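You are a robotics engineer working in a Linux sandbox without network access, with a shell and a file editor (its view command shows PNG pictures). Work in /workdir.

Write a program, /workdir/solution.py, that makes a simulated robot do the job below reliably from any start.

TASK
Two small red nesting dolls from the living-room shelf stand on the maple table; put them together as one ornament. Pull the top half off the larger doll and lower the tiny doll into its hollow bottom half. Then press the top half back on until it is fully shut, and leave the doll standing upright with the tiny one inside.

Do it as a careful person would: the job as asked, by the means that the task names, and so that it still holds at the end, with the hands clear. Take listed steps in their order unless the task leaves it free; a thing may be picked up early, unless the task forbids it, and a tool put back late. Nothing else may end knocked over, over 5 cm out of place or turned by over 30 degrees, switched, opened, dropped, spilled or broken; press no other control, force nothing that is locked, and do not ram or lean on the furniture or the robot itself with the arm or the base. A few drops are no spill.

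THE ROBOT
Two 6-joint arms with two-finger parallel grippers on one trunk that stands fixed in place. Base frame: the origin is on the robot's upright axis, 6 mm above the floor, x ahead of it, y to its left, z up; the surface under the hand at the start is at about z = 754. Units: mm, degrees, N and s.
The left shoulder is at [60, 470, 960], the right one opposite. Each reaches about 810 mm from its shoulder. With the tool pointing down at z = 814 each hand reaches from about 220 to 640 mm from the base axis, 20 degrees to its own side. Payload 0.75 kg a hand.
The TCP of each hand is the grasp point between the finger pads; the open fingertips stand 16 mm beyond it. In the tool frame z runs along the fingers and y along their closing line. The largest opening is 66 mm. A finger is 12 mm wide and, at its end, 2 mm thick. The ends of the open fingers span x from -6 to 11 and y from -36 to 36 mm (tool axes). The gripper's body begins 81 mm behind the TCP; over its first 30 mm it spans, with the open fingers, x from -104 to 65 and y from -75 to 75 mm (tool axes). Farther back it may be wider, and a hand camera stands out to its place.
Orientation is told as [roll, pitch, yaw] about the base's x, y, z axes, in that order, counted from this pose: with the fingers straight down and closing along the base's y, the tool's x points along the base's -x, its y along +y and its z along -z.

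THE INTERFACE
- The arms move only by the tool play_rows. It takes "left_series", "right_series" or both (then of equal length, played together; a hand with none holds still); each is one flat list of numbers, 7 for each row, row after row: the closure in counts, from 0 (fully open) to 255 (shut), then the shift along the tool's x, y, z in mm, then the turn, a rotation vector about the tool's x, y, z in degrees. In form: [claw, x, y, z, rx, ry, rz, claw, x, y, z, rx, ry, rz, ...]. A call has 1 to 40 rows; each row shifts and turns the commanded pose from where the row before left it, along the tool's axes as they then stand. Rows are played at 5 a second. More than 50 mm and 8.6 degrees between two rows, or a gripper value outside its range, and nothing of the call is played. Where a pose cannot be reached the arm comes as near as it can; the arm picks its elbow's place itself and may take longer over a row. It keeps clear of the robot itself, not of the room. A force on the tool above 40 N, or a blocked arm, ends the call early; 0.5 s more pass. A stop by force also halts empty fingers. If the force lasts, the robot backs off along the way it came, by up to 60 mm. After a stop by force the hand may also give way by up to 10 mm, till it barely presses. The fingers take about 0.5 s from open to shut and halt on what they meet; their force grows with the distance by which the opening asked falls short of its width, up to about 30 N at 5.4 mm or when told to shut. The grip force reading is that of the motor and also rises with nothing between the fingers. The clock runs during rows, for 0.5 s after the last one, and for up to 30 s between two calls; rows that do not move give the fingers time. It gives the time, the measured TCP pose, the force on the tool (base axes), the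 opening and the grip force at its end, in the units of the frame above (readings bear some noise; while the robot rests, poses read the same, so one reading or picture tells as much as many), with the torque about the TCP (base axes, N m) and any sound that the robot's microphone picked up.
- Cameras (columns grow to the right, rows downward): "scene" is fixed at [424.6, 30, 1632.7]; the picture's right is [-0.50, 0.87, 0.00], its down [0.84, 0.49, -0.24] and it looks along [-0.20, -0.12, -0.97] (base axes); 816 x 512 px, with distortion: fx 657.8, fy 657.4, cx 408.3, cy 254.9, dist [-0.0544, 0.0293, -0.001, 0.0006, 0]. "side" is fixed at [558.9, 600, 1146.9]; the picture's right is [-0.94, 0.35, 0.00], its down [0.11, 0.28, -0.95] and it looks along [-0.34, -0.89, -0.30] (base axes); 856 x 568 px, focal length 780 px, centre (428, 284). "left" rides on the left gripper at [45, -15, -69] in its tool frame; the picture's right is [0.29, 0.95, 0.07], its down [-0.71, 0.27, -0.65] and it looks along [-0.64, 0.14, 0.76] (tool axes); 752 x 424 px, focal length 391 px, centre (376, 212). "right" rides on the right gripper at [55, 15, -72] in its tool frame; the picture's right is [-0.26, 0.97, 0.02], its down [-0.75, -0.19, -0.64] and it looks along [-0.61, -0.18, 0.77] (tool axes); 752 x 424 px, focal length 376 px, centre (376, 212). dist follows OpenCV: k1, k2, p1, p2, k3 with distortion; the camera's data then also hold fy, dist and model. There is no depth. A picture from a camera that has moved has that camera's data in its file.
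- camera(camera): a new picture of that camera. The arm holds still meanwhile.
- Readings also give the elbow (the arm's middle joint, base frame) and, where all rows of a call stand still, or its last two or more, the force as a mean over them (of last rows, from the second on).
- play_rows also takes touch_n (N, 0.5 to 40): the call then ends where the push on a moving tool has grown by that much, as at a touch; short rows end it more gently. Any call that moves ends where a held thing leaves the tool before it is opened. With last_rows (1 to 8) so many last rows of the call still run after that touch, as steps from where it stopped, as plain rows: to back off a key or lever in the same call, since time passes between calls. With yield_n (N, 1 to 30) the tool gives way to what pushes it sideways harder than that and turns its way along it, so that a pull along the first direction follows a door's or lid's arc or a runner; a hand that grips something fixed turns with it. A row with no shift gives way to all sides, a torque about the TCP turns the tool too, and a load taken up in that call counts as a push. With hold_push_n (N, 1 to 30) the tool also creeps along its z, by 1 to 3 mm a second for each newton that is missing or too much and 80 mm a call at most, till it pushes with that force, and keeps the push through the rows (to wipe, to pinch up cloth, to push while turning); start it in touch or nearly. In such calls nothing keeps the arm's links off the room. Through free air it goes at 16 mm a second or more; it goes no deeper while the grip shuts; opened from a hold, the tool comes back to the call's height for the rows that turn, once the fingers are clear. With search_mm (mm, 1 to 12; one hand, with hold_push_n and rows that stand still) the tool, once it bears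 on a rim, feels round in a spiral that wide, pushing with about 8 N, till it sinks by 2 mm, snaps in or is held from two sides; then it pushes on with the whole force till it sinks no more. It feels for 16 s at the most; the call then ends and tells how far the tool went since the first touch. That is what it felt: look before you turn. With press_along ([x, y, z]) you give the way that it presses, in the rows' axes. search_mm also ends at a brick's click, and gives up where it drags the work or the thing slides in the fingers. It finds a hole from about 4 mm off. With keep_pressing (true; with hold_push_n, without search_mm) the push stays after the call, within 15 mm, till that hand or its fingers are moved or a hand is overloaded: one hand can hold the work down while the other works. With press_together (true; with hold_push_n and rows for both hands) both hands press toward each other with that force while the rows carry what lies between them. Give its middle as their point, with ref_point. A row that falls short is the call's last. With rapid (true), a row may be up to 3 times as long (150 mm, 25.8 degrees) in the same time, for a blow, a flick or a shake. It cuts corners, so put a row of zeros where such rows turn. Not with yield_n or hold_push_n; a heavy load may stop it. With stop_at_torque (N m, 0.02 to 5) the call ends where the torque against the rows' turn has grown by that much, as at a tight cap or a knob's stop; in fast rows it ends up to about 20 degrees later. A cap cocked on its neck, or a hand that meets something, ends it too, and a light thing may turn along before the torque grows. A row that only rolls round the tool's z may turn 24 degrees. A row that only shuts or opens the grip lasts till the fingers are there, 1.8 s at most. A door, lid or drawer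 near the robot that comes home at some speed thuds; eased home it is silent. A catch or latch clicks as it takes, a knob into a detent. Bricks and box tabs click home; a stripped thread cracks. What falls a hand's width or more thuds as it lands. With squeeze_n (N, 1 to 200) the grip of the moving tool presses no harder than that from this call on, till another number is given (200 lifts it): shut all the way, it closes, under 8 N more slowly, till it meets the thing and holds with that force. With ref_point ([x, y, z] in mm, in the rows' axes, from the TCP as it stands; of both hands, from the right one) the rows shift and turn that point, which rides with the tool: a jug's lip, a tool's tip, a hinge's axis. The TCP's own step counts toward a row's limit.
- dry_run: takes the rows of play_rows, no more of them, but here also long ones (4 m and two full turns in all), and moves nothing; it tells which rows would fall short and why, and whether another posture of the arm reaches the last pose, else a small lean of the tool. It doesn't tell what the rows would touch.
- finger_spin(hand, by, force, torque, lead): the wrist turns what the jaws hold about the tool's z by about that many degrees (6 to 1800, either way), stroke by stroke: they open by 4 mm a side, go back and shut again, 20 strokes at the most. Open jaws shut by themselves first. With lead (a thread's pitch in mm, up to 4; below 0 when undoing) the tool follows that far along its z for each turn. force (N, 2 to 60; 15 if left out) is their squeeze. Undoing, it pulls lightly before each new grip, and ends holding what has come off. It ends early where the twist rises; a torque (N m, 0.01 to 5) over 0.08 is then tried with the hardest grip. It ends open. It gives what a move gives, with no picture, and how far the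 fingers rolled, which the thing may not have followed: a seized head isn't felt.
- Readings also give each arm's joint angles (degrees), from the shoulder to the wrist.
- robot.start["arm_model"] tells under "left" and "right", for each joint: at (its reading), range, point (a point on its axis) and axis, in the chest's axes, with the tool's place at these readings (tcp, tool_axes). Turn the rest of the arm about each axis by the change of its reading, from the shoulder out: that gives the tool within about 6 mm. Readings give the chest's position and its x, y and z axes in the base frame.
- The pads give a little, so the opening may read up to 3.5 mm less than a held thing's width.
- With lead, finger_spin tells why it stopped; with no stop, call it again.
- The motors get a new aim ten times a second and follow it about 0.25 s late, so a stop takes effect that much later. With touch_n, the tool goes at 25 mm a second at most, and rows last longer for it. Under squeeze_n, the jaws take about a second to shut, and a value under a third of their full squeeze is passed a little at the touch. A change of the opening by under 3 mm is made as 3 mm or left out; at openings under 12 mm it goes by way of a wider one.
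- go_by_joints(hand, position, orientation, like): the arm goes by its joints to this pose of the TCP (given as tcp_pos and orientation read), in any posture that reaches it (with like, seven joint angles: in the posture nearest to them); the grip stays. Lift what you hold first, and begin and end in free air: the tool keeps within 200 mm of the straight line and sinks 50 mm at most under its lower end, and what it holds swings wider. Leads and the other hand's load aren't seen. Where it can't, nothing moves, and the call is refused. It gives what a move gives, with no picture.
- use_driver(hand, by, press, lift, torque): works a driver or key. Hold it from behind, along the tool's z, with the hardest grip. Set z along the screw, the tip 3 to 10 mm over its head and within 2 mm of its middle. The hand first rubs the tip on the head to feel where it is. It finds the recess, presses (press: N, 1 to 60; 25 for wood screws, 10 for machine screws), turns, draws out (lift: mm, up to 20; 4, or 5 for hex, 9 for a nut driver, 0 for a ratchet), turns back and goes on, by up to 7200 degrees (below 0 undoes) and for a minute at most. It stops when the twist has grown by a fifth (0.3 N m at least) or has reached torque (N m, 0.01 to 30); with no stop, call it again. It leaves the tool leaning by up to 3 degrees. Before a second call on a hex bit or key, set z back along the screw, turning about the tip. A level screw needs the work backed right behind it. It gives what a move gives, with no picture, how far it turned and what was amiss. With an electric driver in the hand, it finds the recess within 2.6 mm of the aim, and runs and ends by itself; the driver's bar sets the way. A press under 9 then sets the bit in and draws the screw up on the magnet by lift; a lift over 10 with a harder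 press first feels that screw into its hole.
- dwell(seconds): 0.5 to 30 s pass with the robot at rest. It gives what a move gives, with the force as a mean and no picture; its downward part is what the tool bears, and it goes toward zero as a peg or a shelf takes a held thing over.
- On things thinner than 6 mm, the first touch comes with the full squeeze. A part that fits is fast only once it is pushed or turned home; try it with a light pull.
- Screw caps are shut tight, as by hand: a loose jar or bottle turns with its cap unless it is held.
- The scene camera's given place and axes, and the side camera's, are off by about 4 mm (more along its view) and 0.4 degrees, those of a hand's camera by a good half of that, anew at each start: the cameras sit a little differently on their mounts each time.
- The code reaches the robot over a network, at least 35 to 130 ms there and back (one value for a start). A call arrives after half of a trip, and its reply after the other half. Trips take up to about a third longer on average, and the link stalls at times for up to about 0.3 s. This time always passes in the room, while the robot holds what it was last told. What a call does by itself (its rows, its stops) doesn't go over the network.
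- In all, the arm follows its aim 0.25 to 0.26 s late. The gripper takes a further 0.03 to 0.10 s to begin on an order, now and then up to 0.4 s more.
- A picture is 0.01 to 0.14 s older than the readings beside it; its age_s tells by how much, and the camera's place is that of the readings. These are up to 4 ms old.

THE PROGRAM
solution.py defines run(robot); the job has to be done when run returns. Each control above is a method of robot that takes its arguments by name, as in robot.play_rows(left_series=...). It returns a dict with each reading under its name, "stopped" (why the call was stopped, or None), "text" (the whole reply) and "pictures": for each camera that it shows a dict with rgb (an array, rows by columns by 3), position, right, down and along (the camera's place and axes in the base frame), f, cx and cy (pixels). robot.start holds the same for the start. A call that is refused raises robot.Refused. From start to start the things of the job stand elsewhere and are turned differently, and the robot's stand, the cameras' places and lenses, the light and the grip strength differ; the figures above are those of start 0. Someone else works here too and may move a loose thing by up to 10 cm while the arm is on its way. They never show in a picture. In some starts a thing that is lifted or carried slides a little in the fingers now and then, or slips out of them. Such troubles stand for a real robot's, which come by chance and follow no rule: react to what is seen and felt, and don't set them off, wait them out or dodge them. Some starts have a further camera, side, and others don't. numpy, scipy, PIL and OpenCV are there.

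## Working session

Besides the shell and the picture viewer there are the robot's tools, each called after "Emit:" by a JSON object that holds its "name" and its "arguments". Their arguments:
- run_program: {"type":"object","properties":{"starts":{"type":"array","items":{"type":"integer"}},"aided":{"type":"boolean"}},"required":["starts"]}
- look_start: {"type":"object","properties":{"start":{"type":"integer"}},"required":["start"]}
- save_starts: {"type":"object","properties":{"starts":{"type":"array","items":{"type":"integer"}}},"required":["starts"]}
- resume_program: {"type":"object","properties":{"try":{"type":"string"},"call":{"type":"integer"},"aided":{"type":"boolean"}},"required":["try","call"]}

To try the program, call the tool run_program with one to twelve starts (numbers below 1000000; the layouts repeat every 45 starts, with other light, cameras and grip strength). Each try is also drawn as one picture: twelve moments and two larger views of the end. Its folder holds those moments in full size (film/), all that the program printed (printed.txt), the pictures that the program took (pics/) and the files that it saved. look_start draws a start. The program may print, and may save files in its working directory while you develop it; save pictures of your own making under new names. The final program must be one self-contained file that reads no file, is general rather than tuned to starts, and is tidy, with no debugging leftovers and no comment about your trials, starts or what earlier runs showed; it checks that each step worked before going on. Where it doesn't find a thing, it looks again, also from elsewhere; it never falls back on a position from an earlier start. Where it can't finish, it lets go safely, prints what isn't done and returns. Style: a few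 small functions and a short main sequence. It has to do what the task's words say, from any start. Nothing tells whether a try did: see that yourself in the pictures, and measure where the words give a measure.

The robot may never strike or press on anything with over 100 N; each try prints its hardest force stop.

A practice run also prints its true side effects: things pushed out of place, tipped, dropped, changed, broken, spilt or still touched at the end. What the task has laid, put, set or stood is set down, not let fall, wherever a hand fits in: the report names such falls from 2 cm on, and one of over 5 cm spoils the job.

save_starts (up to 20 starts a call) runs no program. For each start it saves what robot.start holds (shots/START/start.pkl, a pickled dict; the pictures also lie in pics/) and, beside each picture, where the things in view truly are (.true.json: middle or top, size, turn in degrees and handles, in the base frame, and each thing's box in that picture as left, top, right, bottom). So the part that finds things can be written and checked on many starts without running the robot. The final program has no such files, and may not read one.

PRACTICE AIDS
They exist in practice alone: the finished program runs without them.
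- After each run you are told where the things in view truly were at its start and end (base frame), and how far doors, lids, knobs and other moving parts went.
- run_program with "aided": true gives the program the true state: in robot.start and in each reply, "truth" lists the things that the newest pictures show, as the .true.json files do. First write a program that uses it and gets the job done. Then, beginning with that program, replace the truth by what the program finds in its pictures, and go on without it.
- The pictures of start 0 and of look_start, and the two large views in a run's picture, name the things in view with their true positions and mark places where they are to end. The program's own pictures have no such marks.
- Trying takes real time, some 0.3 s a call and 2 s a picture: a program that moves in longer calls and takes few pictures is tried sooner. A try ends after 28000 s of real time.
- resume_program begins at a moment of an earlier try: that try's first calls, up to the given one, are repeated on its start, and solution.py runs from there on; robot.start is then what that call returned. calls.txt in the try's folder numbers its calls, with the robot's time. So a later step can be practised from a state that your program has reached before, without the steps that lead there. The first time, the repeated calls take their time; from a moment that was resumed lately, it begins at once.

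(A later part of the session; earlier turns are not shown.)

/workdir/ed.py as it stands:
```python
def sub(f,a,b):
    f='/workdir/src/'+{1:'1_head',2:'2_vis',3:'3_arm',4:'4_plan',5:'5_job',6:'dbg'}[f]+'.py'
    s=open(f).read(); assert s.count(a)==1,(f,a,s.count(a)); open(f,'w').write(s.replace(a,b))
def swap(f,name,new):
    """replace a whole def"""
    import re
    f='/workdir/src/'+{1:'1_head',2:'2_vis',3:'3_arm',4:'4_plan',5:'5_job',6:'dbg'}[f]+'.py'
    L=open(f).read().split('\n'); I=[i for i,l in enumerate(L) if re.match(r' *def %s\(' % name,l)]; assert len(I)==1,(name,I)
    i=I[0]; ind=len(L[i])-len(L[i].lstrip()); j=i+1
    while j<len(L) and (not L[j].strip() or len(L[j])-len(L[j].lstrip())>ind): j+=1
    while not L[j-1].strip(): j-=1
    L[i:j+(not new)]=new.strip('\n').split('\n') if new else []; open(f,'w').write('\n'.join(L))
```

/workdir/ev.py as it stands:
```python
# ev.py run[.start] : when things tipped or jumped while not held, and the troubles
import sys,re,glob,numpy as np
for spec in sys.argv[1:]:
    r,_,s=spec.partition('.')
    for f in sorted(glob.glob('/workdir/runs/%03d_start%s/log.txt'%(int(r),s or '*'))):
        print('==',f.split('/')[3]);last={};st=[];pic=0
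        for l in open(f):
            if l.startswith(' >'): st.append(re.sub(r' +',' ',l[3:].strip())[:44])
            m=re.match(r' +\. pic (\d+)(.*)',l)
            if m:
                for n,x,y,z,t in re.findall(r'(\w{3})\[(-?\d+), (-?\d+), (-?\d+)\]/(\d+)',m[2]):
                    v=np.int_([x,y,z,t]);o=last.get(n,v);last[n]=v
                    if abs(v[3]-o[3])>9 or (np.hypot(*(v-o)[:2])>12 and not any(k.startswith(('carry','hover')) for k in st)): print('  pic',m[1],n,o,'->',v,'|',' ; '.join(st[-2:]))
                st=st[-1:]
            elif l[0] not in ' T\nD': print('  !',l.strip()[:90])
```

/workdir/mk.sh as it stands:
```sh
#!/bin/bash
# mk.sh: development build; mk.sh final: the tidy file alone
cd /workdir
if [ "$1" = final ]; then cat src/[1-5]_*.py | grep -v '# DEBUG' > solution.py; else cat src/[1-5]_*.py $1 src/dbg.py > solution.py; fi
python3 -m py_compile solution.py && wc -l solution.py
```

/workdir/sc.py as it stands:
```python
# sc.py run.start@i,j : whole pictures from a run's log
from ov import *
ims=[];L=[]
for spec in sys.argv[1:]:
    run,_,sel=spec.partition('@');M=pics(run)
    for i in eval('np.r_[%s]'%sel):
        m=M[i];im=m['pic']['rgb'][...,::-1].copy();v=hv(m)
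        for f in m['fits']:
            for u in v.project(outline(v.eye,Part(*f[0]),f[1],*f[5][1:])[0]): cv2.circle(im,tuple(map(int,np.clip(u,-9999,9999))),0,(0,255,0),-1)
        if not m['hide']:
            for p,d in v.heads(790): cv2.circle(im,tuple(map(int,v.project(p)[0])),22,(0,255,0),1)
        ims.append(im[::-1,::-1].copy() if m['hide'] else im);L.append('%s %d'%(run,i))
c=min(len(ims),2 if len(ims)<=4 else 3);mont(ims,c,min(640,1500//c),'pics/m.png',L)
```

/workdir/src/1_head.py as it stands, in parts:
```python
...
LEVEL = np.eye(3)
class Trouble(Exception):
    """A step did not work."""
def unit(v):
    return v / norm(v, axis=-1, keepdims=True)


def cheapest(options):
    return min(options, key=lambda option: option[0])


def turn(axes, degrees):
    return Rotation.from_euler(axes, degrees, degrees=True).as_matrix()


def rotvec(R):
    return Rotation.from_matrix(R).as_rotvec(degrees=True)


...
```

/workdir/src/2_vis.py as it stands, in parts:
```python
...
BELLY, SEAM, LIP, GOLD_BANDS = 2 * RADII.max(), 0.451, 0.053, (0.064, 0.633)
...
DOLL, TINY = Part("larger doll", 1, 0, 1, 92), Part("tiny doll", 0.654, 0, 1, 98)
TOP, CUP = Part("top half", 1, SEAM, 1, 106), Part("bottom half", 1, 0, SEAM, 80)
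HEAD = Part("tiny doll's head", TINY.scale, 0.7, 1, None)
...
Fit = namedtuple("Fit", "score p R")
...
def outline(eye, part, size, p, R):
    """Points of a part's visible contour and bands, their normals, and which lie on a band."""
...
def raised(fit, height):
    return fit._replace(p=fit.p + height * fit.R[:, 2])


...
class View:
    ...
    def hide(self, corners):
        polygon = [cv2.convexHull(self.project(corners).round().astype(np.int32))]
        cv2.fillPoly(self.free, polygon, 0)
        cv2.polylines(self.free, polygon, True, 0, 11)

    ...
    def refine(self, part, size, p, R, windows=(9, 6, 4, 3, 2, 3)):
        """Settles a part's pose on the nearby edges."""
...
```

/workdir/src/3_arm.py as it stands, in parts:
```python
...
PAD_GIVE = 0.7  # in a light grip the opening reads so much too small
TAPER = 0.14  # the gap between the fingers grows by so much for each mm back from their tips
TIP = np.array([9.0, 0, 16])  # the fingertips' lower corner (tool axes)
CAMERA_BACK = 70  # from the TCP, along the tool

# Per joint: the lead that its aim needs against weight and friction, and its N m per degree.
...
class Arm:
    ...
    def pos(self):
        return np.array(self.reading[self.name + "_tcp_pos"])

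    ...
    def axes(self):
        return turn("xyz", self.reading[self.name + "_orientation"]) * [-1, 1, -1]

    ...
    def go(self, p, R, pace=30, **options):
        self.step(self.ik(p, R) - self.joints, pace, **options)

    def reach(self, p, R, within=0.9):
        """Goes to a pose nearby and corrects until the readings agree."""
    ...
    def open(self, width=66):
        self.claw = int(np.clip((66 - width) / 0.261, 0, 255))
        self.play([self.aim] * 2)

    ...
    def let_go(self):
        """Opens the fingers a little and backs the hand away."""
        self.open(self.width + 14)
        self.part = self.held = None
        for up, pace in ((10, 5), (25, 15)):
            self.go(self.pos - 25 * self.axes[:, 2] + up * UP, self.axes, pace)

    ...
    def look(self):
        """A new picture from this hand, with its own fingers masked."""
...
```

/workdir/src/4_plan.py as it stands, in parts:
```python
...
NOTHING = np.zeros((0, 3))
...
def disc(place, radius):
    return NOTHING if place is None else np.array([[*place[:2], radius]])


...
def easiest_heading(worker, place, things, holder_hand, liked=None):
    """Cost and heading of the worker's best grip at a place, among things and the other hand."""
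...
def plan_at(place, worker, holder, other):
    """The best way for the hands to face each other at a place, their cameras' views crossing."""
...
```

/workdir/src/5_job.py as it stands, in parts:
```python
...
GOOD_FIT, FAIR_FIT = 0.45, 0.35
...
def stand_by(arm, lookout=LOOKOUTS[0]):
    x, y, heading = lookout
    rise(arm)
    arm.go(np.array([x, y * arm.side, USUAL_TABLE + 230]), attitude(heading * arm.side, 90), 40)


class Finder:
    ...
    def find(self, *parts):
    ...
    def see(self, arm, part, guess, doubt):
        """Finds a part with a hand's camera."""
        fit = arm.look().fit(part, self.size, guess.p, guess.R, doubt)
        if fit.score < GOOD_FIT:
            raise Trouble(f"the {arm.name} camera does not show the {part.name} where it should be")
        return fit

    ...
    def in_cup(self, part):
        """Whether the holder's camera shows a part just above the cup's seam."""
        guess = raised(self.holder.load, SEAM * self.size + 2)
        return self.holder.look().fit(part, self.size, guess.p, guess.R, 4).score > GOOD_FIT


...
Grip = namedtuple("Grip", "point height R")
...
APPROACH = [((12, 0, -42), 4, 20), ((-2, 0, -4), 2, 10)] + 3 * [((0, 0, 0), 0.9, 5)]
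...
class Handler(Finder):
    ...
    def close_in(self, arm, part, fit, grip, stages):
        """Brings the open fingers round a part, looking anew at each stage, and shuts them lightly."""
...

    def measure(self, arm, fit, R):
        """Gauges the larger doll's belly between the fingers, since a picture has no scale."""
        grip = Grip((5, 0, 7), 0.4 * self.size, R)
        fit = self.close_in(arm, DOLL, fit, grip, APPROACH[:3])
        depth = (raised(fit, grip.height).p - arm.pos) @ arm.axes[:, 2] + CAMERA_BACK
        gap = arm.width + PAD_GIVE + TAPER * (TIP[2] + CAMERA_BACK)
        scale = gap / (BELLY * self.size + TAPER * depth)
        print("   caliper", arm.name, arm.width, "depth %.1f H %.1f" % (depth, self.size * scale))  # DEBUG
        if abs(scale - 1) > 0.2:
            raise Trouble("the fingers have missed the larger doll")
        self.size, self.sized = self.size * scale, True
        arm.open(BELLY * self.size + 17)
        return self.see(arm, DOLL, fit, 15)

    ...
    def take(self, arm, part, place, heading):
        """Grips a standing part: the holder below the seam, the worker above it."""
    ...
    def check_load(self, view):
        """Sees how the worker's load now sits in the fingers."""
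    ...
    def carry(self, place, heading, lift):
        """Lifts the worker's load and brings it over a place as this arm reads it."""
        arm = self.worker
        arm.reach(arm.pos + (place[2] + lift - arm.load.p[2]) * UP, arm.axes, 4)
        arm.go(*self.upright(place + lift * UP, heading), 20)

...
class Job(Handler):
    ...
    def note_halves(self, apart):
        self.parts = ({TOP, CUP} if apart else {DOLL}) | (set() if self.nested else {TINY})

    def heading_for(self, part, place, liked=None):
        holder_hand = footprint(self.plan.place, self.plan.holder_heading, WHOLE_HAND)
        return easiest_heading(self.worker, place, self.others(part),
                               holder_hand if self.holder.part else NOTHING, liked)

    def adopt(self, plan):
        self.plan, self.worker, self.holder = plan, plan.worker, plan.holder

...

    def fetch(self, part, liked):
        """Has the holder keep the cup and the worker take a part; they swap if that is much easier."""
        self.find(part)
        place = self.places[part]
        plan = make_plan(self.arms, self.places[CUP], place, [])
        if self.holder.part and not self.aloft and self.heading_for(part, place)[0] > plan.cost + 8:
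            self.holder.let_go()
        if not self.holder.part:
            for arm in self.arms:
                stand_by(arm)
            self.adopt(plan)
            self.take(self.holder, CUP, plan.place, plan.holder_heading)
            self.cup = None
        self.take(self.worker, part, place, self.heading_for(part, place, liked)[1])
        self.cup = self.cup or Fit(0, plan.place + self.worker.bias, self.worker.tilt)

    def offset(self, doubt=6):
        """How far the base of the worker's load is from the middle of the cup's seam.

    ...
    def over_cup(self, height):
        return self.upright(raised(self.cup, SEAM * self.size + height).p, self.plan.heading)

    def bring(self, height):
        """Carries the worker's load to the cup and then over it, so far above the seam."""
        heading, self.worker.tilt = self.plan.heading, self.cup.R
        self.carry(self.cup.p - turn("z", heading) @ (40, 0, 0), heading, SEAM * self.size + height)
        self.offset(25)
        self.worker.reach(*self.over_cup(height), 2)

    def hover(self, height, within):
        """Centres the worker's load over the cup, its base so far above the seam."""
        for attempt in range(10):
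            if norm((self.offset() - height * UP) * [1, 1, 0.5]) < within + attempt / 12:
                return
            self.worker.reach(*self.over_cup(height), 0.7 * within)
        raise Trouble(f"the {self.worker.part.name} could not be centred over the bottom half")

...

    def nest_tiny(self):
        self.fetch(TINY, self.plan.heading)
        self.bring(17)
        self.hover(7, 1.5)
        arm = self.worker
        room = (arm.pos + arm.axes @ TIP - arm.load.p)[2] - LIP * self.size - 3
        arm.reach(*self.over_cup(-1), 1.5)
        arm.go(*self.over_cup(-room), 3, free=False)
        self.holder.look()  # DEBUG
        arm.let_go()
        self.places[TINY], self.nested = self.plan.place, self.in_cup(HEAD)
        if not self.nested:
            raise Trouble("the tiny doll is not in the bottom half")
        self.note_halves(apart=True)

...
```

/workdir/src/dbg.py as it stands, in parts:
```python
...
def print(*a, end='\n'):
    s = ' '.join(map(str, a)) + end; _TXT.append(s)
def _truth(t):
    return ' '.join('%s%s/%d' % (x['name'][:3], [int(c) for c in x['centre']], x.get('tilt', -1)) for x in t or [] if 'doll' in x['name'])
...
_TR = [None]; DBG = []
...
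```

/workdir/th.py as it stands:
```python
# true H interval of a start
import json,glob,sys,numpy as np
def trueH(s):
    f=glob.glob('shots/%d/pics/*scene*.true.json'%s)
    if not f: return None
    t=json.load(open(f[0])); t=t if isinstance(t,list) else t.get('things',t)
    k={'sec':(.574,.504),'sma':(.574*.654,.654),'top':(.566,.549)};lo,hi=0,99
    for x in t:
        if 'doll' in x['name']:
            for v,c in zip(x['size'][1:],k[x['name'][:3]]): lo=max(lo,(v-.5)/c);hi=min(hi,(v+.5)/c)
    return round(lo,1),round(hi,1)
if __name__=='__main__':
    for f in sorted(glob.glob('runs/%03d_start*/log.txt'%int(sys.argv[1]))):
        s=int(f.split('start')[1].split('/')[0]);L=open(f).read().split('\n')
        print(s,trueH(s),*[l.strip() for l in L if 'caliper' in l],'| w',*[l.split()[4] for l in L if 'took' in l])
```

```bash
cd /workdir && python3 th.py 34; python3 ev.py 34; ./L 34.1 | head -60
```

```text
1 (50.6, 51.2) caliper left 25.8 depth 77.1 H 50.1 | w 26.6 28.0 16.8 25.5
3 (54.6, 54.6) caliper left 30.6 depth 76.4 H 56.5 | w 29.2 30.4 17.6 28.6
== 034_start1
  ! the tiny doll is not in the bottom half
  ! the left arm was stopped: stopped in row 3 (left hand): the held thing left the tool; the 
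  ! the left hand cannot get to [579.0 -35.0 776.0]
  ! the left hand cannot get to [565.0   5.0 798.0]
  ! the left hand cannot get to [565.0   5.0 798.0]
  ! the left hand cannot get to [565.0   4.0 798.0]
  ! not done
== 034_start3
  ! done
 > find tiny doll larger doll
 survey [465 -24 15] [512 -62 24] tin [465 -24] lar [511 -62]
 plan 4.0 left [511.7 -62.3 760.0] -75 75
 > take left larger doll [511.7 -62.3 760.0] -75
 caliper left 25.8 depth 77.1 H 50.1
 took H 50.1 w 26.6 bias [-6.5 9.1 -4.7]
 > take right larger doll [511.7 -62.3 760.0] 75
 took H 50.1 w 28.0 bias [-14.8 14.7 -5.6]
 H [0.9 2.0 0.7] [0 0] 0.52 0.60 W [-1.6 2.4 2.0] [2 0] 0.61 0.58 = [-0.2 0.2 0.8] sec[510,-55,773]/0 sma[468,-21,777]/0 top[510,-55,798]/0
 > pull
 HEARD pop 84.2
 H [3.2 9.1 9.0] [-1 0] 0.58 0.49 W [-0.6 0.8 11.5] [2 1] 0.80 0.58 = [-0.3 0.9 9.7] sec[510,-54,773]/0 sma[468,-21,777]/0 top[509,-54,809]/0
 survey
 > set_down [556.7 15.7 760.0] -75
 > carry [550.2 24.8 755.3] -75 48
 > find tiny doll
 survey [466 -24 15] [551 18 24] top [550 18] tin [465 -24]
 plan 4.0 left [511.7 -62.3 760.0] -75 75
 > take left tiny doll [465.6 -24.3 760.0] -75
 took H 50.1 w 16.8 bias [-2.7 1.4 -4.0]
 > bring 17
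 > carry [494.4 -14.7 756.9] -75 39.6
 H [-3.6 68.3 31.6] [-1 -2] 0.33 0.47 W [-10.7 48.2 20.4] [-1 -1] 0.80 0.61 = [-10.7 48.2 20.4] sec[510,-54,773]/0 sma[500,-11,817]/1 top[559,22,775]/0
 > hover 7 1.5
 H [4.5 1.7 9.3] [-1 0] 0.61 0.48 W [8.1 -7.9 1.7] [2 1] 0.66 0.14 = [4.5 1.7 9.3] sec[510,-54,773]/0 sma[510,-60,812]/1 top[559,22,775]/0
 H [-1.3 0.5 6.9] [-2 0] 0.61 0.51 W [-3.9 -5.1 5.1] [2 -1] 0.74 0.18 = [-1.3 0.5 6.9] sec[510,-54,773]/0 sma[505,-62,810]/1 top[559,22,775]/0
the tiny doll is not in the bottom half
 > recover
 > find top half
 survey [551 18 24] top [550 18]
 plan 1.4 left [511.7 -62.3 760.0] -70 80
 > take left top half [550.8 18.3 760.0] -75
 took H 50.1 w 25.5 bias [3.3 3.3 -4.1]
 > bring 21
 > carry [491.8 -23.0 757.2] -75 43.6
the left arm was stopped: stopped in row 3 (left hand): the held thing left the tool; the commanded pose is now the measured one
 > recover
 > find top half
 survey [575 -39 24] top [574 -39]
 plan 8.6 left [511.7 -62.3 760.0] -70 80
 > take left top half [574.7 -39.3 760.0] -65
the left hand cannot get to [579.0 -35.0 776.0]
 > recover
 > find top half
 survey [575 -39 24] top [574 -39]
 plan 10.6 left [511.7 -62.3 760.0] -70 80
 > take left top half [574.8 -39.2 760.0] -65
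the left hand cannot get to [565.0 5.0 798.0]
 > recover
 > find top half
 survey [575 -39 24] top [574 -39]
 plan 12.6 left [511.7 -62.3 760.0] -70 80
 > take left top half [574.8 -39.3 760.0] -65
the left hand cannot get to [565.0 5.0 798.0]
 > recover
 > find top half
 survey [575 -39 24] top [574 -39]
 plan 14.6 left [511.7 -62.3 760.0] -70 80
 > take left top half [574.8 -39.3 760.0] -65
the left hand cannot get to [565.0 4.0 798.0]
```

```bash
cd /workdir && ./L 34.1 'bring 17' 62
```

```text
 > bring 17
 > carry [494.4 -14.7 756.9] -75 39.6
 . l 127.6 [462.2 -20.7 829.2] w 16.5 F [10 -10 -9]
 . l 129.0 [494.9 -10.9 828.2] w 16.5 F [-18 14 4]
 . pic 27 sec[510,-54,773]/0 sma[500,-11,817]/1 top[559,22,775]/0
 . pic 28 sec[510,-54,773]/0 sma[500,-11,817]/1 top[559,22,775]/0
 . fit tiny doll 0.80 [495.5 -11.9 795.8] moved [0.6 1.3 0.4] tilt [1.3 -0.6] H 50.1
 . held [21.6 0.3 24.3] [0.8 -1.2] 16.5
 . fit tiny doll 0.33 [488.0 15.4 808.3] moved [4.7 26.4 15.7] tilt [-2.8 -4.0] H 50.1
 . fit bottom half 0.61 [506.3 -58.3 750.8] moved [1.6 -4.9 -6.1] tilt [2.3 0.5] H 50.1
 H [-3.6 68.3 31.6] [-1 -2] 0.33 0.47 W [-10.7 48.2 20.4] [-1 -1] 0.80 0.61 = [-10.7 48.2 20.4] sec[510,-54,773]/0 sma[500,-11,817]/1 top[559,22,775]/0
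 . l 132.4 [506.0 -58.7 821.9] w 16.5 F [-22 19 4]
 > hover 7 1.5
 . pic 29 sec[510,-54,773]/0 sma[510,-60,812]/1 top[559,22,775]/0
 . pic 30 sec[510,-54,773]/0 sma[510,-60,812]/1 top[559,22,775]/0
 . fit tiny doll 0.66 [506.6 -60.0 789.3] moved [0.5 -0.5 -0.2] tilt [2.2 1.1] H 50.1
 . held [21.2 0.6 24.8] [0.2 -0.7] 16.5
 . fit tiny doll 0.61 [495.3 -51.4 788.8] moved [4.8 1.5 -5.9] tilt [-3.7 -2.2] H 50.1
 . fit bottom half 0.14 [498.2 -51.9 765.1] moved [-3.7 9.0 7.8] tilt [0.6 0.5] H 50.1
 H [4.5 1.7 9.3] [-1 0] 0.61 0.48 W [8.1 -7.9 1.7] [2 1] 0.66 0.14 = [4.5 1.7 9.3] sec[510,-54,773]/0 sma[510,-60,812]/1 top[559,22,775]/0
 . l 134.2 [501.1 -59.6 817.8] w 16.5 F [24 -21 -8]
 . l 135.2 [500.4 -59.8 818.0] w 16.5 F [-10 7 -2]
 . l 136.2 [500.6 -59.5 817.9] w 16.5 F [-11 10 -2]
 . l 137.2 [501.0 -60.6 819.6] w 16.5 F [-14 11 -2]
 . pic 31 sec[510,-54,773]/0 sma[505,-62,810]/1 top[559,22,775]/0
 . pic 32 sec[510,-54,773]/0 sma[505,-62,810]/1 top[559,22,775]/0
 . fit tiny doll 0.74 [501.1 -62.0 786.8] moved [-0.6 0.3 -0.3] tilt [1.0 0.9] H 50.1
 . held [21.7 0.1 24.7] [-0.0 -1.0] 16.5
 . fit tiny doll 0.61 [491.0 -53.5 786.6] moved [-0.3 0.9 0.1] tilt [-3.9 -3.0] H 50.1
 . fit bottom half 0.18 [504.2 -57.2 758.8] moved [2.0 4.4 1.6] tilt [-0.8 1.6] H 50.1
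 H [-1.3 0.5 6.9] [-2 0] 0.61 0.51 W [-3.9 -5.1 5.1] [2 -1] 0.74 0.18 = [-1.3 0.5 6.9] sec[510,-54,773]/0 sma[505,-62,810]/1 top[559,22,775]/0
 . l 139.1 [501.9 -61.2 812.9] w 16.5 F [-16 16 5]
 . l 140.9 [503.6 -63.4 812.9] w 16.5 F [0 -2 9]
 . pic 33 sec[510,-54,773]/0 sma[508,-65,803]/0 top[559,22,775]/0
 . l 142.7 [504.6 -63.3 813.1] w 30.5 F [1 -2 0]
 . l 145.1 [500.7 -46.8 840.9] w 30.5 F [20 -19 -7]
 . l 146.9 [495.4 -29.7 884.7] w 30.5 F [18 -17 -6]
 . pic 34 sec[510,-54,773]/0 sma[508,-65,803]/0 top[559,22,775]/0
 . fit tiny doll's head 0.00 [496.2 -45.7 779.1] moved [0.0 0.0 0.0] tilt [-3.4 -2.6] H 50.1
the tiny doll is not in the bottom half
 > recover
 . pic 35 sec[510,-54,773]/0 sma[508,-65,803]/0 top[559,22,775]/0
 . l 149.7 [494.9 -30.8 885.7] w 44.5 F [0 -1 0]
 . l 152.1 [490.2 -13.6 914.1] w 44.5 F [18 -17 -4]
 . l 153.9 [485.4 4.5 958.3] w 44.5 F [18 -16 -2]
 . l 154.9 [485.0 4.6 957.8] w 44.5 F [11 -9 1]
 . l 159.1 [299.3 280.5 995.7] w 44.5 F [11 -10 3]
 . l 160.1 [299.5 280.0 995.2] w 44.5 F [10 -9 4]
 . l 161.1 [298.7 280.2 987.7] w 44.5 F [-9 9 -5]
 . pic 36 sec[510,-55,773]/0 sma[508,-65,803]/0 top[559,22,775]/0
 . fit top half 0.28 [497.2 -48.7 782.7] moved [0.8 -2.8 3.6] tilt [-2.2 -3.4] H 50.1
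 . pic 37 sec[510,-55,773]/0 sma[508,-65,803]/0 top[559,22,775]/0
 . fit tiny doll's head 0.47 [495.1 -51.2 782.7] moved [-1.3 -5.2 3.6] tilt [-3.1 -2.9] H 50.1
 > find top half
 . pic 38 sec[510,-55,773]/0 sma[508,-65,803]/0 top[559,22,775]/0
 survey [551 18 24] top [550 18]
 plan 1.4 left [511.7 -62.3 760.0] -70 80
 > take left top half [550.8 18.3 760.0] -75
 . l 163.9 [298.4 280.4 987.6] w 65.5 F [3 -2 1]
 . l 168.1 [527.8 93.8 847.6] w 65.5 F [-12 7 3]
 . pic 39 sec[511,-55,773]/0 sma[508,-65,803]/0 top[559,22,775]/0
 . fit top half 0.83 [557.1 26.9 754.7] moved [9.0 7.2 -1.3] tilt [2.0 0.3] H 50.1
```

```bash
cd /workdir && python3 sc.py 34.1@29,30,31,32,33,36
```

```text
(no output)
```

View /workdir/pics/m.png

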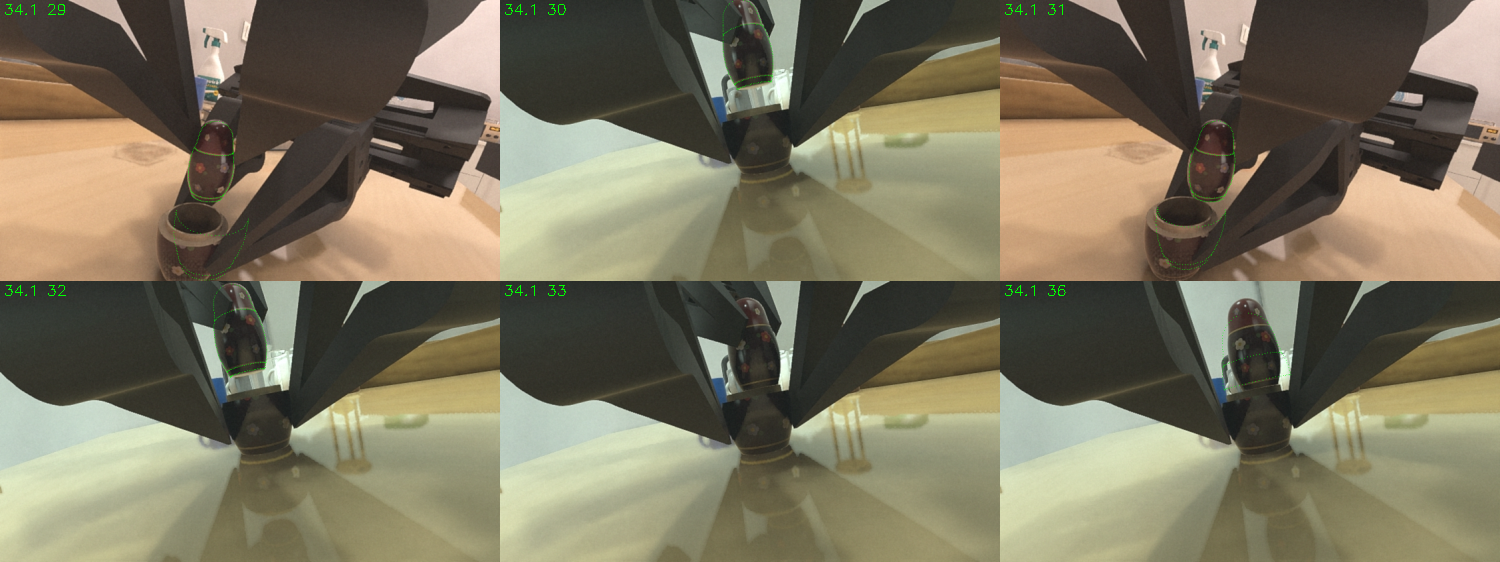

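```bash
cd /workdir && ./L 34.1 'plan 8.6' 50 | cut -c1-120; grep -h "fit tiny doll's head" runs/03[0-4]_start*/log.txt | cut -c1-100
```

```text
 plan 8.6 left [511.7 -62.3 760.0] -70 80
 > take left top half [574.7 -39.3 760.0] -65
 . l 202.8 [299.9 281.4 990.3] w 66.1 F [3 -2 3]
 . l 207.2 [544.4 33.0 850.4] w 66.1 F [-27 21 0]
 . pic 46 sec[510,-55,773]/0 sma[508,-65,803]/0 top[583,-37,775]/0
 . fit top half 0.89 [583.1 -31.4 754.3] moved [5.1 4.6 -1.7] tilt [2.3 0.5] H 50.1
 . l 208.9 [544.1 32.4 850.9] w 45.9 F [-18 13 2]
 . l 211.8 [565.2 6.6 792.3] w 45.9 F [7 -5 4]
 . l 212.8 [562.9 6.5 791.4] w 45.9 F [0 1 -8]
 . l 213.8 [564.2 5.9 793.9] w 45.9 F [-2 0 -7]
 . pic 47 sec[510,-55,773]/0 sma[508,-65,803]/0 top[583,-37,775]/0
 . fit top half 0.93 [577.6 -37.5 754.4] moved [-5.5 -6.1 0.1] tilt [2.2 0.7] H 50.1
 . l 216.4 [573.5 -31.5 776.1] w 45.9 F [-26 22 6]
 . l 217.4 [575.0 -33.2 779.4] w 45.9 F [-11 8 1]
 . pic 48 sec[510,-55,773]/0 sma[508,-65,803]/0 top[583,-37,775]/0
 . fit top half 0.92 [579.9 -37.2 754.8] moved [2.3 0.3 0.4] tilt [2.5 0.8] H 50.1
 . l 218.8 [576.1 -32.0 779.8] w 45.9 F [-8 6 4]
 . l 220.2 [573.9 -30.3 773.0] w 45.9 F [-17 15 7]
 . l 221.6 [573.5 -29.8 773.1] w 45.9 F [-27 21 7]
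 . l 223.0 [572.8 -29.0 773.3] w 46.2 F [-22 16 9]
 . l 224.2 [572.4 -28.5 773.4] w 46.2 F [-19 14 10]
 . l 225.6 [571.1 -26.6 773.3] w 45.9 F [-20 18 13]
 . l 227.0 [570.9 -25.7 773.3] w 45.6 F [-17 15 13]
 . l 228.4 [571.9 -26.0 773.2] w 45.9 F [-25 20 12]
 . l 229.8 [571.5 -25.9 773.2] w 45.9 F [-24 20 13]
 . l 231.2 [571.6 -25.6 773.2] w 46.2 F [-25 21 13]
the left hand cannot get to [579.0 -35.0 776.0]
 > recover
 . pic 49 sec[510,-54,774]/0 sma[508,-65,803]/0 top[583,-37,775]/0
 . l 233.4 [570.3 -26.2 773.3] w 59.9 F [-16 12 4]
 . l 235.8 [554.5 -2.7 787.0] w 59.9 F [24 -18 -10]
 . l 237.6 [538.2 18.6 817.9] w 59.9 F [19 -15 -9]
 . l 239.2 [531.0 27.2 876.0] w 59.9 F [0 2 -8]
 . l 243.3 [298.1 290.5 993.9] w 59.9 F [11 -10 2]
 . l 244.4 [296.9 296.2 993.9] w 59.9 F [8 -6 1]
 . l 245.4 [296.3 288.1 988.2] w 59.9 F [-9 9 -4]
 . pic 50 sec[510,-55,773]/0 sma[508,-65,803]/0 top[583,-37,775]/0
 . fit top half 0.29 [500.3 -40.3 780.3] moved [4.6 5.3 1.3] tilt [-2.0 -1.1] H 50.1
 > find top half
 . pic 51 sec[510,-55,773]/0 sma[508,-65,803]/0 top[583,-37,775]/0
 survey [575 -39 24] top [574 -39]
 plan 10.6 left [511.7 -62.3 760.0] -70 80
 > take left top half [574.8 -39.2 760.0] -65
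 . l 248.0 [296.9 287.6 987.9] w 66.1 F [4 -3 5]
 . l 252.4 [535.0 40.1 842.8] w 66.1 F [-15 10 2]
 . pic 52 sec[510,-55,773]/0 sma[508,-65,803]/0 top[583,-37,775]/0
 . fit top half 0.89 [582.7 -31.9 754.4] moved [4.6 4.1 -1.5] tilt [2.1 0.3] H 50.1
 . l 254.0 [535.2 39.7 842.4] w 45.9 F [-25 19 -1]
 . l 256.6 [554.8 11.3 784.3] w 45.9 F [3 -1 5]
 . l 258.0 [552.5 11.0 781.9] w 45.9 F [-18 13 6]
      . fit tiny doll's head 0.76 [480.0 -16.7 782.3] moved [-3.0 -3.8 -0.0] tilt [ 0.0 -0.5] H 57.8
      . fit tiny doll's head 0.48 [427.7  90.5 795.6] moved [-3.0  4.7  0.5] tilt [-5.1  0.5] H 58.9
      . fit tiny doll's head 0.73 [479.3  82.3 780.9] moved [-1.3  0.7  1.0] tilt [-1.5  2.8] H 57.5
      . fit tiny doll's head 0.61 [412.8  64.9 780.0] moved [-3.3  3.3  0.0] tilt [ 2.5 -5.2] H 54.9
      . fit tiny doll's head 0.67 [460.0  14.4 790.0] moved [-1.2  3.9  0.2] tilt [ 1.4 -1.5] H 56.1
      . fit tiny doll's head 0.63 [442.2  84.0 798.5] moved [-0.9  4.0  0.7] tilt [-2.4 -1.5] H 59.1
      . fit tiny doll's head 0.77 [490.0  83.1 785.7] moved [-2.3  2.8  0.3] tilt [-0.4 -0.8] H 52.1
      . fit tiny doll's head 0.56 [433.4 -21.7 778.7] moved [-1.5  5.2  0.8] tilt [ 0.8 -0.6] H 58.4
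      . fit tiny doll's head 0.49 [471.8 -28.8 790.6] moved [-4.3  6.3  0.8] tilt [ 1.5 -3.9] H 57.3
      . fit tiny doll's head 0.00 [496.2 -45.7 779.1] moved [0.0 0.0 0.0] tilt [-3.4 -2.6] H 50.1
      . fit tiny doll's head 0.47 [495.1 -51.2 782.7] moved [-1.3 -5.2  3.6] tilt [-3.1 -2.9] H 50.1
      . fit tiny doll's head 0.55 [437.4  81.2 775.9] moved [ 0.4 -2.0  0.8] tilt [-1.5 -4.1] H 56.5
```

View /workdir/runs/034_start1/film.png

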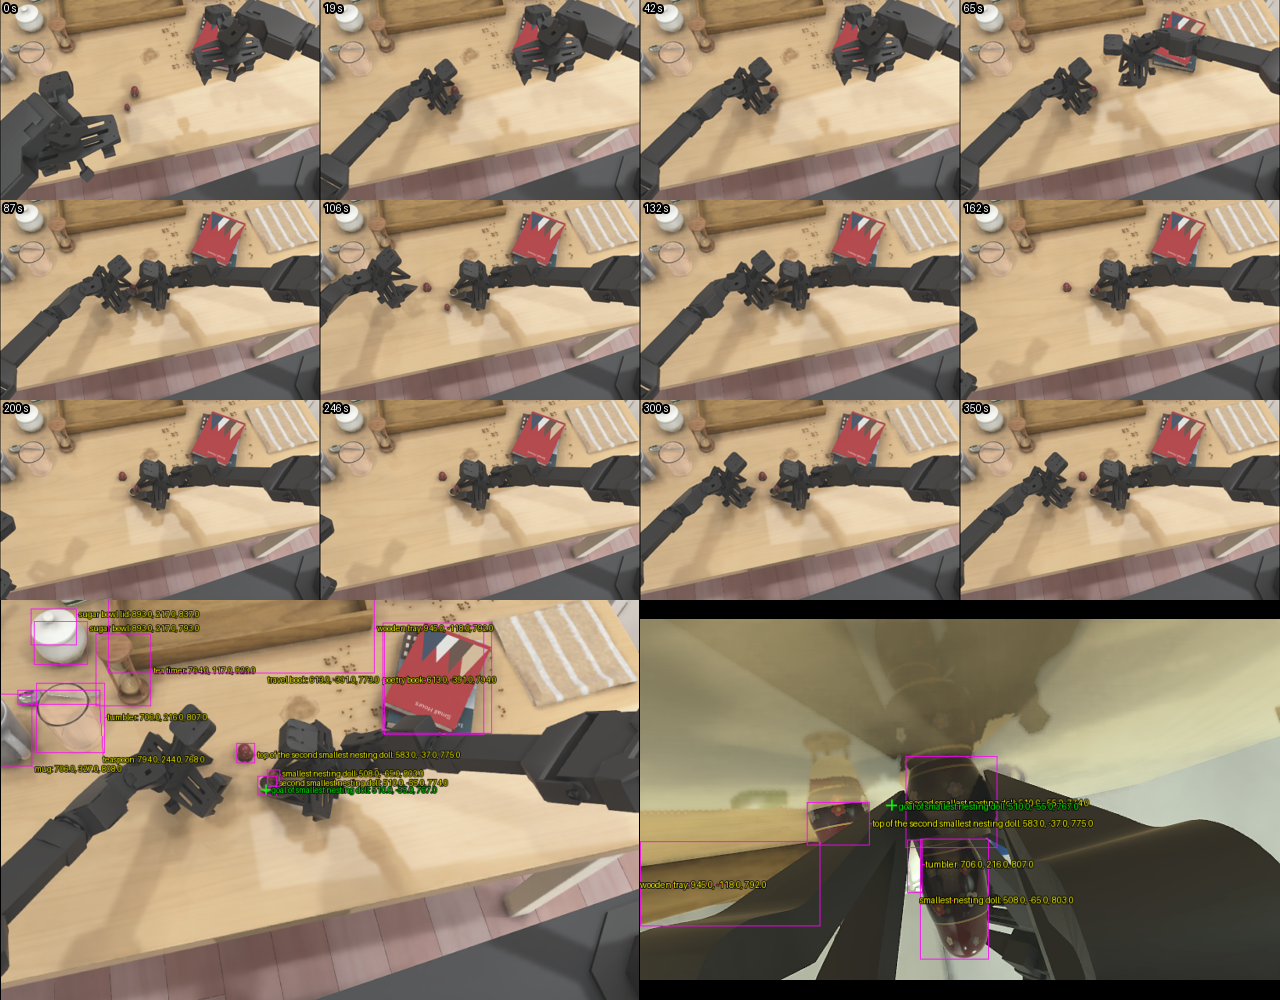

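```bash
cd /workdir && python3 - <<'E'
from ed import *
sub(3,"TAPER = 0.14  # the gap between the fingers grows by so much for each mm back from their tips\n","")
sub(3,"CAMERA_BACK = 70  # from the TCP, along the tool\n","")
swap(5,'measure','''
    def measure(self, arm, fit, R):
        """Gauges the larger doll's belly between the fingers, since a picture has no scale."""
        fit = self.close_in(arm, DOLL, fit, Grip((3, 0, 7), 0.31 * self.size, R), APPROACH[:3])
        size = (arm.width + PAD_GIVE) / BELLY
        print("   caliper", arm.name, arm.width, "H %.1f" % size, arm.axes.T @ (raised(arm.look().fit(DOLL, size, fit.p, fit.R, 15), 0.35 * size).p - arm.pos))  # DEBUG
        if abs(size / self.size - 1) > 0.2:
            raise Trouble("the fingers have missed the larger doll")
        self.size, self.sized = size, True
        arm.open(BELLY * size + 17)
        return self.see(arm, DOLL, fit, 15)
''')
swap(5,'fetch','''
    def fetch(self, part, liked):
        """Has the worker take a part. If that is awkward, the holder first leaves the cup."""
        self.find(part)
        place = self.places[part]
        plan = plan_in_turn(self.arms, self.places[CUP], place)
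        if self.holder.part and not self.aloft and self.heading_for(part, place)[0] > plan.cost + 2:
            self.holder.let_go()
        if not self.holder.part:
            for arm in self.arms:
                stand_by(arm)
            self.adopt(plan)
        self.take(self.worker, part, place, self.heading_for(part, place, liked)[1])
        if not self.holder.part:
            self.cup = Fit(0, plan.place + self.worker.bias, self.worker.tilt)
            self.carry(self.cup.p - turn("z", plan.heading) @ (70, 0, 0), plan.heading, 70)
            self.take(self.holder, CUP, plan.place, plan.holder_heading)
''')
open('src/4_plan.py','a').write('''
def plan_in_turn(arms, cup, other):
    """Who does what where the worker takes the other part before the holder comes to the cup."""
    plans = [plan_at(cup, worker, holder, None) for worker, holder in (arms, arms[::-1])]
    fetches = [easiest_heading(plan.worker, other, disc(cup, 17), NOTHING)[0] for plan in plans]
    return cheapest(plan._replace(cost=plan.cost + fetch) for plan, fetch in zip(plans, fetches))

''')
swap(5,'offset','''
    def sightings(self, doubt):
        """For each hand's camera: its view, and in it the worker's load and the cup."""
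        part, near, far = self.worker.part, self.worker.look(), self.holder.look()
        load = self.check_load(near)
        near.hide(outline(near.eye, part, self.size, load.p, load.R)[0])
        cup = near.fit(CUP, self.size, self.cup.p, self.cup.R, doubt)
        gap = load.p - (cup if cup.score > FAIR_FIT else self.cup).p
        far_cup = far.refine(CUP, self.size, self.holder.load.p, self.holder.load.R)
        across = far_cup.R @ self.cup.R.T
        far_load = far.fit(part, self.size, far_cup.p + across @ gap, across @ load.R, 5)
        return (near, load, cup), (far, far_load, far_cup)

    def offset(self, doubt=10):
        """How far the base of the worker's load is from the middle of the cup's seam.

        Each hand's camera counts mostly across its own line of sight."""
        seam, sightings = SEAM * self.size, self.sightings(doubt)
        weights, total = np.zeros((3, 3)), np.zeros(3)
        for view, load, cup in sightings:
            sight = cup.R.T @ unit(load.p - view.eye)
            weight = (LEVEL - 0.95 * np.outer(sight, sight)) * (min(load.score, cup.score) > FAIR_FIT)
            weights += weight
            total += weight @ cup.R.T @ (load.p - raised(cup, seam).p)
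            DBG.append(" ".join(map(str, (cup.R.T @ (load.p - raised(cup, seam).p), rotvec(cup.R.T @ load.R)[:2].round().astype(int), "%.2f %.2f" % (load.score, cup.score)))))  # DEBUG
        if not weights.any():
            raise Trouble(f"neither hand sees the {self.worker.part.name} at the bottom half")
        offset = np.linalg.solve(weights, total)
        print("    H", DBG[-1], "W", DBG[-2], "=", offset, _truth(_TR[0]))  # DEBUG
        self.cup = raised(self.cup._replace(p=self.worker.load.p - self.cup.R @ offset), -seam)
        return offset
''')
swap(5,'nest_tiny','''
    def sink(self):
        """Lowers the tiny doll as far into the cup as the fingers allow. Tells whether it went in."""
        arm = self.worker
        room = (arm.pos + arm.axes @ TIP - arm.load.p)[2] - LIP * self.size - 3
        arm.reach(*self.over_cup(0), 1.5)
        p, R = self.over_cup(-room)
        arm.go(p, R, 3, free=False)
        print("   sink room %.1f short %.1f" % (room, arm.pos[2] - p[2]))  # DEBUG
        self.holder.look()  # DEBUG
        return arm.pos[2] - p[2] < room - 3

    def nest_tiny(self):
        self.fetch(TINY, self.plan.heading)
        self.bring(17)
        for _ in range(4):
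            self.hover(8, 1.5)
            if self.sink():
                self.worker.let_go()
                self.places[TINY], self.nested = self.plan.place, self.in_cup(HEAD)
                break
            self.worker.reach(*self.over_cup(12), 2)
        if not self.nested:
            raise Trouble("the tiny doll is not in the bottom half")
        self.note_halves(apart=True)
''')
E
cat src/4_plan.py | tail -25; ./mk.sh
```

```text
        cost = strain_at(arm, place + 25 * UP, R) + crowding(hand, things)
        options.append((cost + (abs(pitch - 126) / 8 if roll == 0 and pitch > 110 else 8), arm, roll, pitch))
    return cheapest(options)


def make_plan(arms, doll, other, meeting_places):
    """Who does what, and where: at the doll's own place, unless that is cramped or out of reach."""
    plans = []
    for place in [doll] + [np.r_[xy, doll[2]] for xy in meeting_places]:
        for worker, holder in (arms, arms[::-1]):
            fetch = easiest_heading(worker, doll, disc(other, 11), NOTHING)[0]
            detour = 0 if place is doll else 6 + fetch + norm(place - doll) / 100
            if all(detour < plan.cost for plan in plans):
                plan = plan_at(place, worker, holder, other)
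                plans.append(plan._replace(cost=plan.cost + detour))
    return cheapest(plans)



def plan_in_turn(arms, cup, other):
    """Who does what where the worker takes the other part before the holder comes to the cup."""
    plans = [plan_at(cup, worker, holder, None) for worker, holder in (arms, arms[::-1])]
    fetches = [easiest_heading(plan.worker, other, disc(cup, 17), NOTHING)[0] for plan in plans]
    return cheapest(plan._replace(cost=plan.cost + fetch) for plan, fetch in zip(plans, fetches))

1141 solution.py
```

Emit:
{"name": "run_program", "arguments": {"starts": [1,0,4,7,8,39], "aided": true}}

```text
start 1: the program ran to its end; ended at 204 s after 125 calls; force stops 0; side effects: nesting doll tipped; nesting doll was pushed out of place; picture: runs/035_start1/film.png
truly, at the start (base frame, mm): second smallest nesting doll middle [508.0, -58.0, 773.0], turned 72.0 degrees; smallest nesting doll middle [468.0, -21.0, 777.0], turned -59.0 degrees; top of the second smallest nesting doll middle [508.0, -58.0, 798.0], turned 72.0 degrees; poetry book middle [613.0, -391.0, 794.0], turned 46.0 degrees; travel book middle [613.0, -391.0, 773.0], turned 59.0 degrees
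truly, at the end (base frame, mm): second smallest nesting doll middle [499.0, -343.0, 777.0], turned -7.0 degrees; smallest nesting doll middle [448.0, 27.0, 777.0], turned -55.0 degrees; top of the second smallest nesting doll middle [507.0, -321.0, 773.0], turned -7.0 degrees; poetry book middle [613.0, -391.0, 794.0], turned 46.0 degrees; travel book middle [613.0, -391.0, 773.0], turned 59.0 degrees; napkin middle [617.0, -649.0, 762.0], its own corners [[716.0, -753.0, 761.0], [716.0, -747.0, 762.0], [709.0, -749.0, 763.0], [705.0, -751.0, 765.0]], 26% lying open
the left arm was stopped: stopped in row 2 (left hand): the held thing left the tool; the larger doll is not where it was; the larger doll is not where it was; the larger doll is not where it was; the larger doll is not where it was; the larger doll is not where it was; not done

start 0: the program ran to its end; ended at 260 s after 200 calls; force stops 0; side effects: none; picture: runs/035_start0/film.png
truly, at the start (base frame, mm): second smallest nesting doll middle [480.0, -5.0, 769.0], turned 69.0 degrees; smallest nesting doll middle [337.0, -116.0, 774.0], turned 68.0 degrees; top of the second smallest nesting doll middle [480.0, -5.0, 797.0], turned 69.0 degrees; tumbler middle [672.0, 242.0, 800.0], turned 128.0 degrees
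truly, at the end (base frame, mm): second smallest nesting doll middle [479.0, -2.0, 769.0], turned 67.0 degrees; smallest nesting doll middle [478.0, -1.0, 778.0], turned 90.0 degrees; poetry book middle [628.0, -303.0, 787.0], turned 65.0 degrees; top of the second smallest nesting doll middle [479.0, -2.0, 797.0], turned 69.0 degrees; travel book middle [628.0, -303.0, 766.0], turned 77.0 degrees; tumbler middle [672.0, 242.0, 800.0], turned 128.0 degrees
pop 67.0; the left camera does not show the tiny doll where it should be; snap 223.4; done

start 4: the program ran to its end; ended at 227 s after 176 calls; force stops 0; side effects: none; picture: runs/035_start4/film.png
truly, at the start (base frame, mm): second smallest nesting doll middle [442.0, 8.0, 766.0], turned 79.0 degrees; smallest nesting doll middle [458.0, -85.0, 770.0], turned -151.0 degrees; top of the second smallest nesting doll middle [442.0, 8.0, 791.0], turned 79.0 degrees; tea timer middle [671.0, 129.0, 815.0], turned 90.0 degrees; poetry book middle [620.0, -387.0, 785.0], turned 89.0 degrees
truly, at the end (base frame, mm): second smallest nesting doll middle [440.0, 6.0, 766.0], turned 81.0 degrees; smallest nesting doll middle [440.0, 5.0, 774.0], turned -150.0 degrees; top of the second smallest nesting doll middle [440.0, 6.0, 791.0], turned 78.0 degrees; poetry book middle [620.0, -387.0, 785.0], turned 89.0 degrees; travel book middle [620.0, -387.0, 764.0], turned 102.0 degrees; tumbler middle [660.0, 329.0, 798.0], turned 32.0 degrees; tea timer middle [671.0, 129.0, 815.0], turned 90.0 degrees
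pop 72.5; snap 190.1; done

start 7: the program ran to its end; ended at 315 s after 195 calls; force stops 0; side effects: nesting doll was pushed out of place; the hand isn't clear of nesting doll; picture: runs/035_start7/film.png
truly, at the start (base frame, mm): second smallest nesting doll middle [501.0, 92.0, 777.0], turned 90.0 degrees; smallest nesting doll middle [436.0, 24.0, 781.0], turned 151.0 degrees; top of the second smallest nesting doll middle [501.0, 92.0, 802.0], turned 90.0 degrees
truly, at the end (base frame, mm): second smallest nesting doll middle [575.0, 124.0, 777.0], turned -166.0 degrees; smallest nesting doll middle [436.0, 24.0, 781.0], turned 151.0 degrees; top of the second smallest nesting doll middle [575.0, 124.0, 802.0], turned -166.0 degrees; tea timer middle [733.0, 249.0, 827.0], turned 130.0 degrees; tumbler middle [695.0, 341.0, 810.0], turned 57.0 degrees; mug middle [713.0, 468.0, 812.0], turned -119.0 degrees; poetry book middle [642.0, -280.0, 797.0], turned 101.0 degrees; travel book middle [642.0, -280.0, 776.0], turned 114.0 degrees; wooden tray middle [936.0, 0.0, 795.0], turned 83.0 degrees; sugar bowl middle [932.0, 303.0, 797.0], turned 114.0 degrees; sugar bowl lid middle [932.0, 303.0, 840.0], turned 114.0 degrees; napkin middle [597.0, -524.0, 766.0], its own corners [[693.0, -630.0, 765.0], [694.0, -623.0, 766.0], [686.0, -625.0, 767.0], [683.0, -627.0, 769.0]], 26% lying open
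the right hand has no good hold of the larger doll; the left hand has no good hold of the larger doll; the left hand has no good hold of the larger doll; the left arm was stopped: stopped in row 1 (left hand): the held thing left the tool; the left hand has no good hold of the larger doll; the left hand has no good hold of the larger doll; not done

start 8: the program ran to its end; ended at 467 s after 350 calls; force stops 0; side effects: nesting doll tipped; nesting doll was pushed out of place; nesting doll is still touched; nesting doll/cap is still touched; picture: runs/035_start8/film.png
truly, at the start (base frame, mm): second smallest nesting doll middle [439.0, -27.0, 768.0], turned 79.0 degrees; smallest nesting doll middle [306.0, -121.0, 773.0], turned 137.0 degrees; top of the second smallest nesting doll middle [439.0, -27.0, 796.0], turned 79.0 degrees; poetry book middle [563.0, -354.0, 787.0], turned 102.0 degrees; travel book middle [563.0, -354.0, 766.0], turned 115.0 degrees; tea timer middle [692.0, 147.0, 816.0], turned 87.0 degrees; tumbler middle [633.0, 266.0, 800.0], turned 124.0 degrees
truly, at the end (base frame, mm): second smallest nesting doll middle [437.0, -20.0, 773.0], turned 74.0 degrees; smallest nesting doll middle [436.0, -10.0, 776.0], turned -173.0 degrees; top of the second smallest nesting doll middle [430.0, -52.0, 802.0], turned 86.0 degrees; tea timer middle [692.0, 147.0, 816.0], turned 87.0 degrees; poetry book middle [563.0, -354.0, 787.0], turned 102.0 degrees; travel book middle [563.0, -354.0, 766.0], turned 115.0 degrees; tumbler middle [633.0, 266.0, 800.0], turned 124.0 degrees; teaspoon middle [711.0, 297.0, 761.0], turned 106.0 degrees; wooden tray middle [874.0, -79.0, 785.0], turned 86.0 degrees
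pop 74.0; the top half could not be centred over the bottom half; neither hand sees the top half at the bottom half; neither hand sees the top half at the bottom half; neither hand sees the top half at the bottom half; neither hand sees the top half at the bottom half; neither hand sees the top half at the bottom half; not done

start 39: the program ran to its end; ended at 303 s after 265 calls; force stops 0; side effects: none; picture: runs/035_start39/film.png
truly, at the start (base frame, mm): second smallest nesting doll middle [423.0, 1.0, 775.0], turned 106.0 degrees; smallest nesting doll middle [380.0, 9.0, 780.0], turned 28.0 degrees; top of the second smallest nesting doll middle [423.0, 1.0, 802.0], turned 106.0 degrees; tumbler middle [551.0, 258.0, 807.0], turned 97.0 degrees; poetry book middle [582.0, -264.0, 794.0], turned 99.0 degrees; travel book middle [582.0, -264.0, 773.0], turned 112.0 degrees; tea timer middle [675.0, 108.0, 824.0], turned 139.0 degrees
truly, at the end (base frame, mm): second smallest nesting doll middle [436.0, 3.0, 775.0], turned 104.0 degrees; smallest nesting doll middle [436.0, 2.0, 784.0], turned 34.0 degrees; tumbler middle [551.0, 258.0, 807.0], turned 97.0 degrees; poetry book middle [582.0, -264.0, 794.0], turned 99.0 degrees; travel book middle [582.0, -264.0, 773.0], turned 112.0 degrees; top of the second smallest nesting doll middle [436.0, 3.0, 802.0], turned 106.0 degrees; mug middle [586.0, 426.0, 809.0], turned -149.0 degrees; mug middle [573.0, 568.0, 809.0], turned -167.0 degrees; tea timer middle [675.0, 108.0, 824.0], turned 139.0 degrees; teaspoon middle [688.0, 328.0, 768.0], turned 89.0 degrees
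pop 80.6; snap 256.4; done
```

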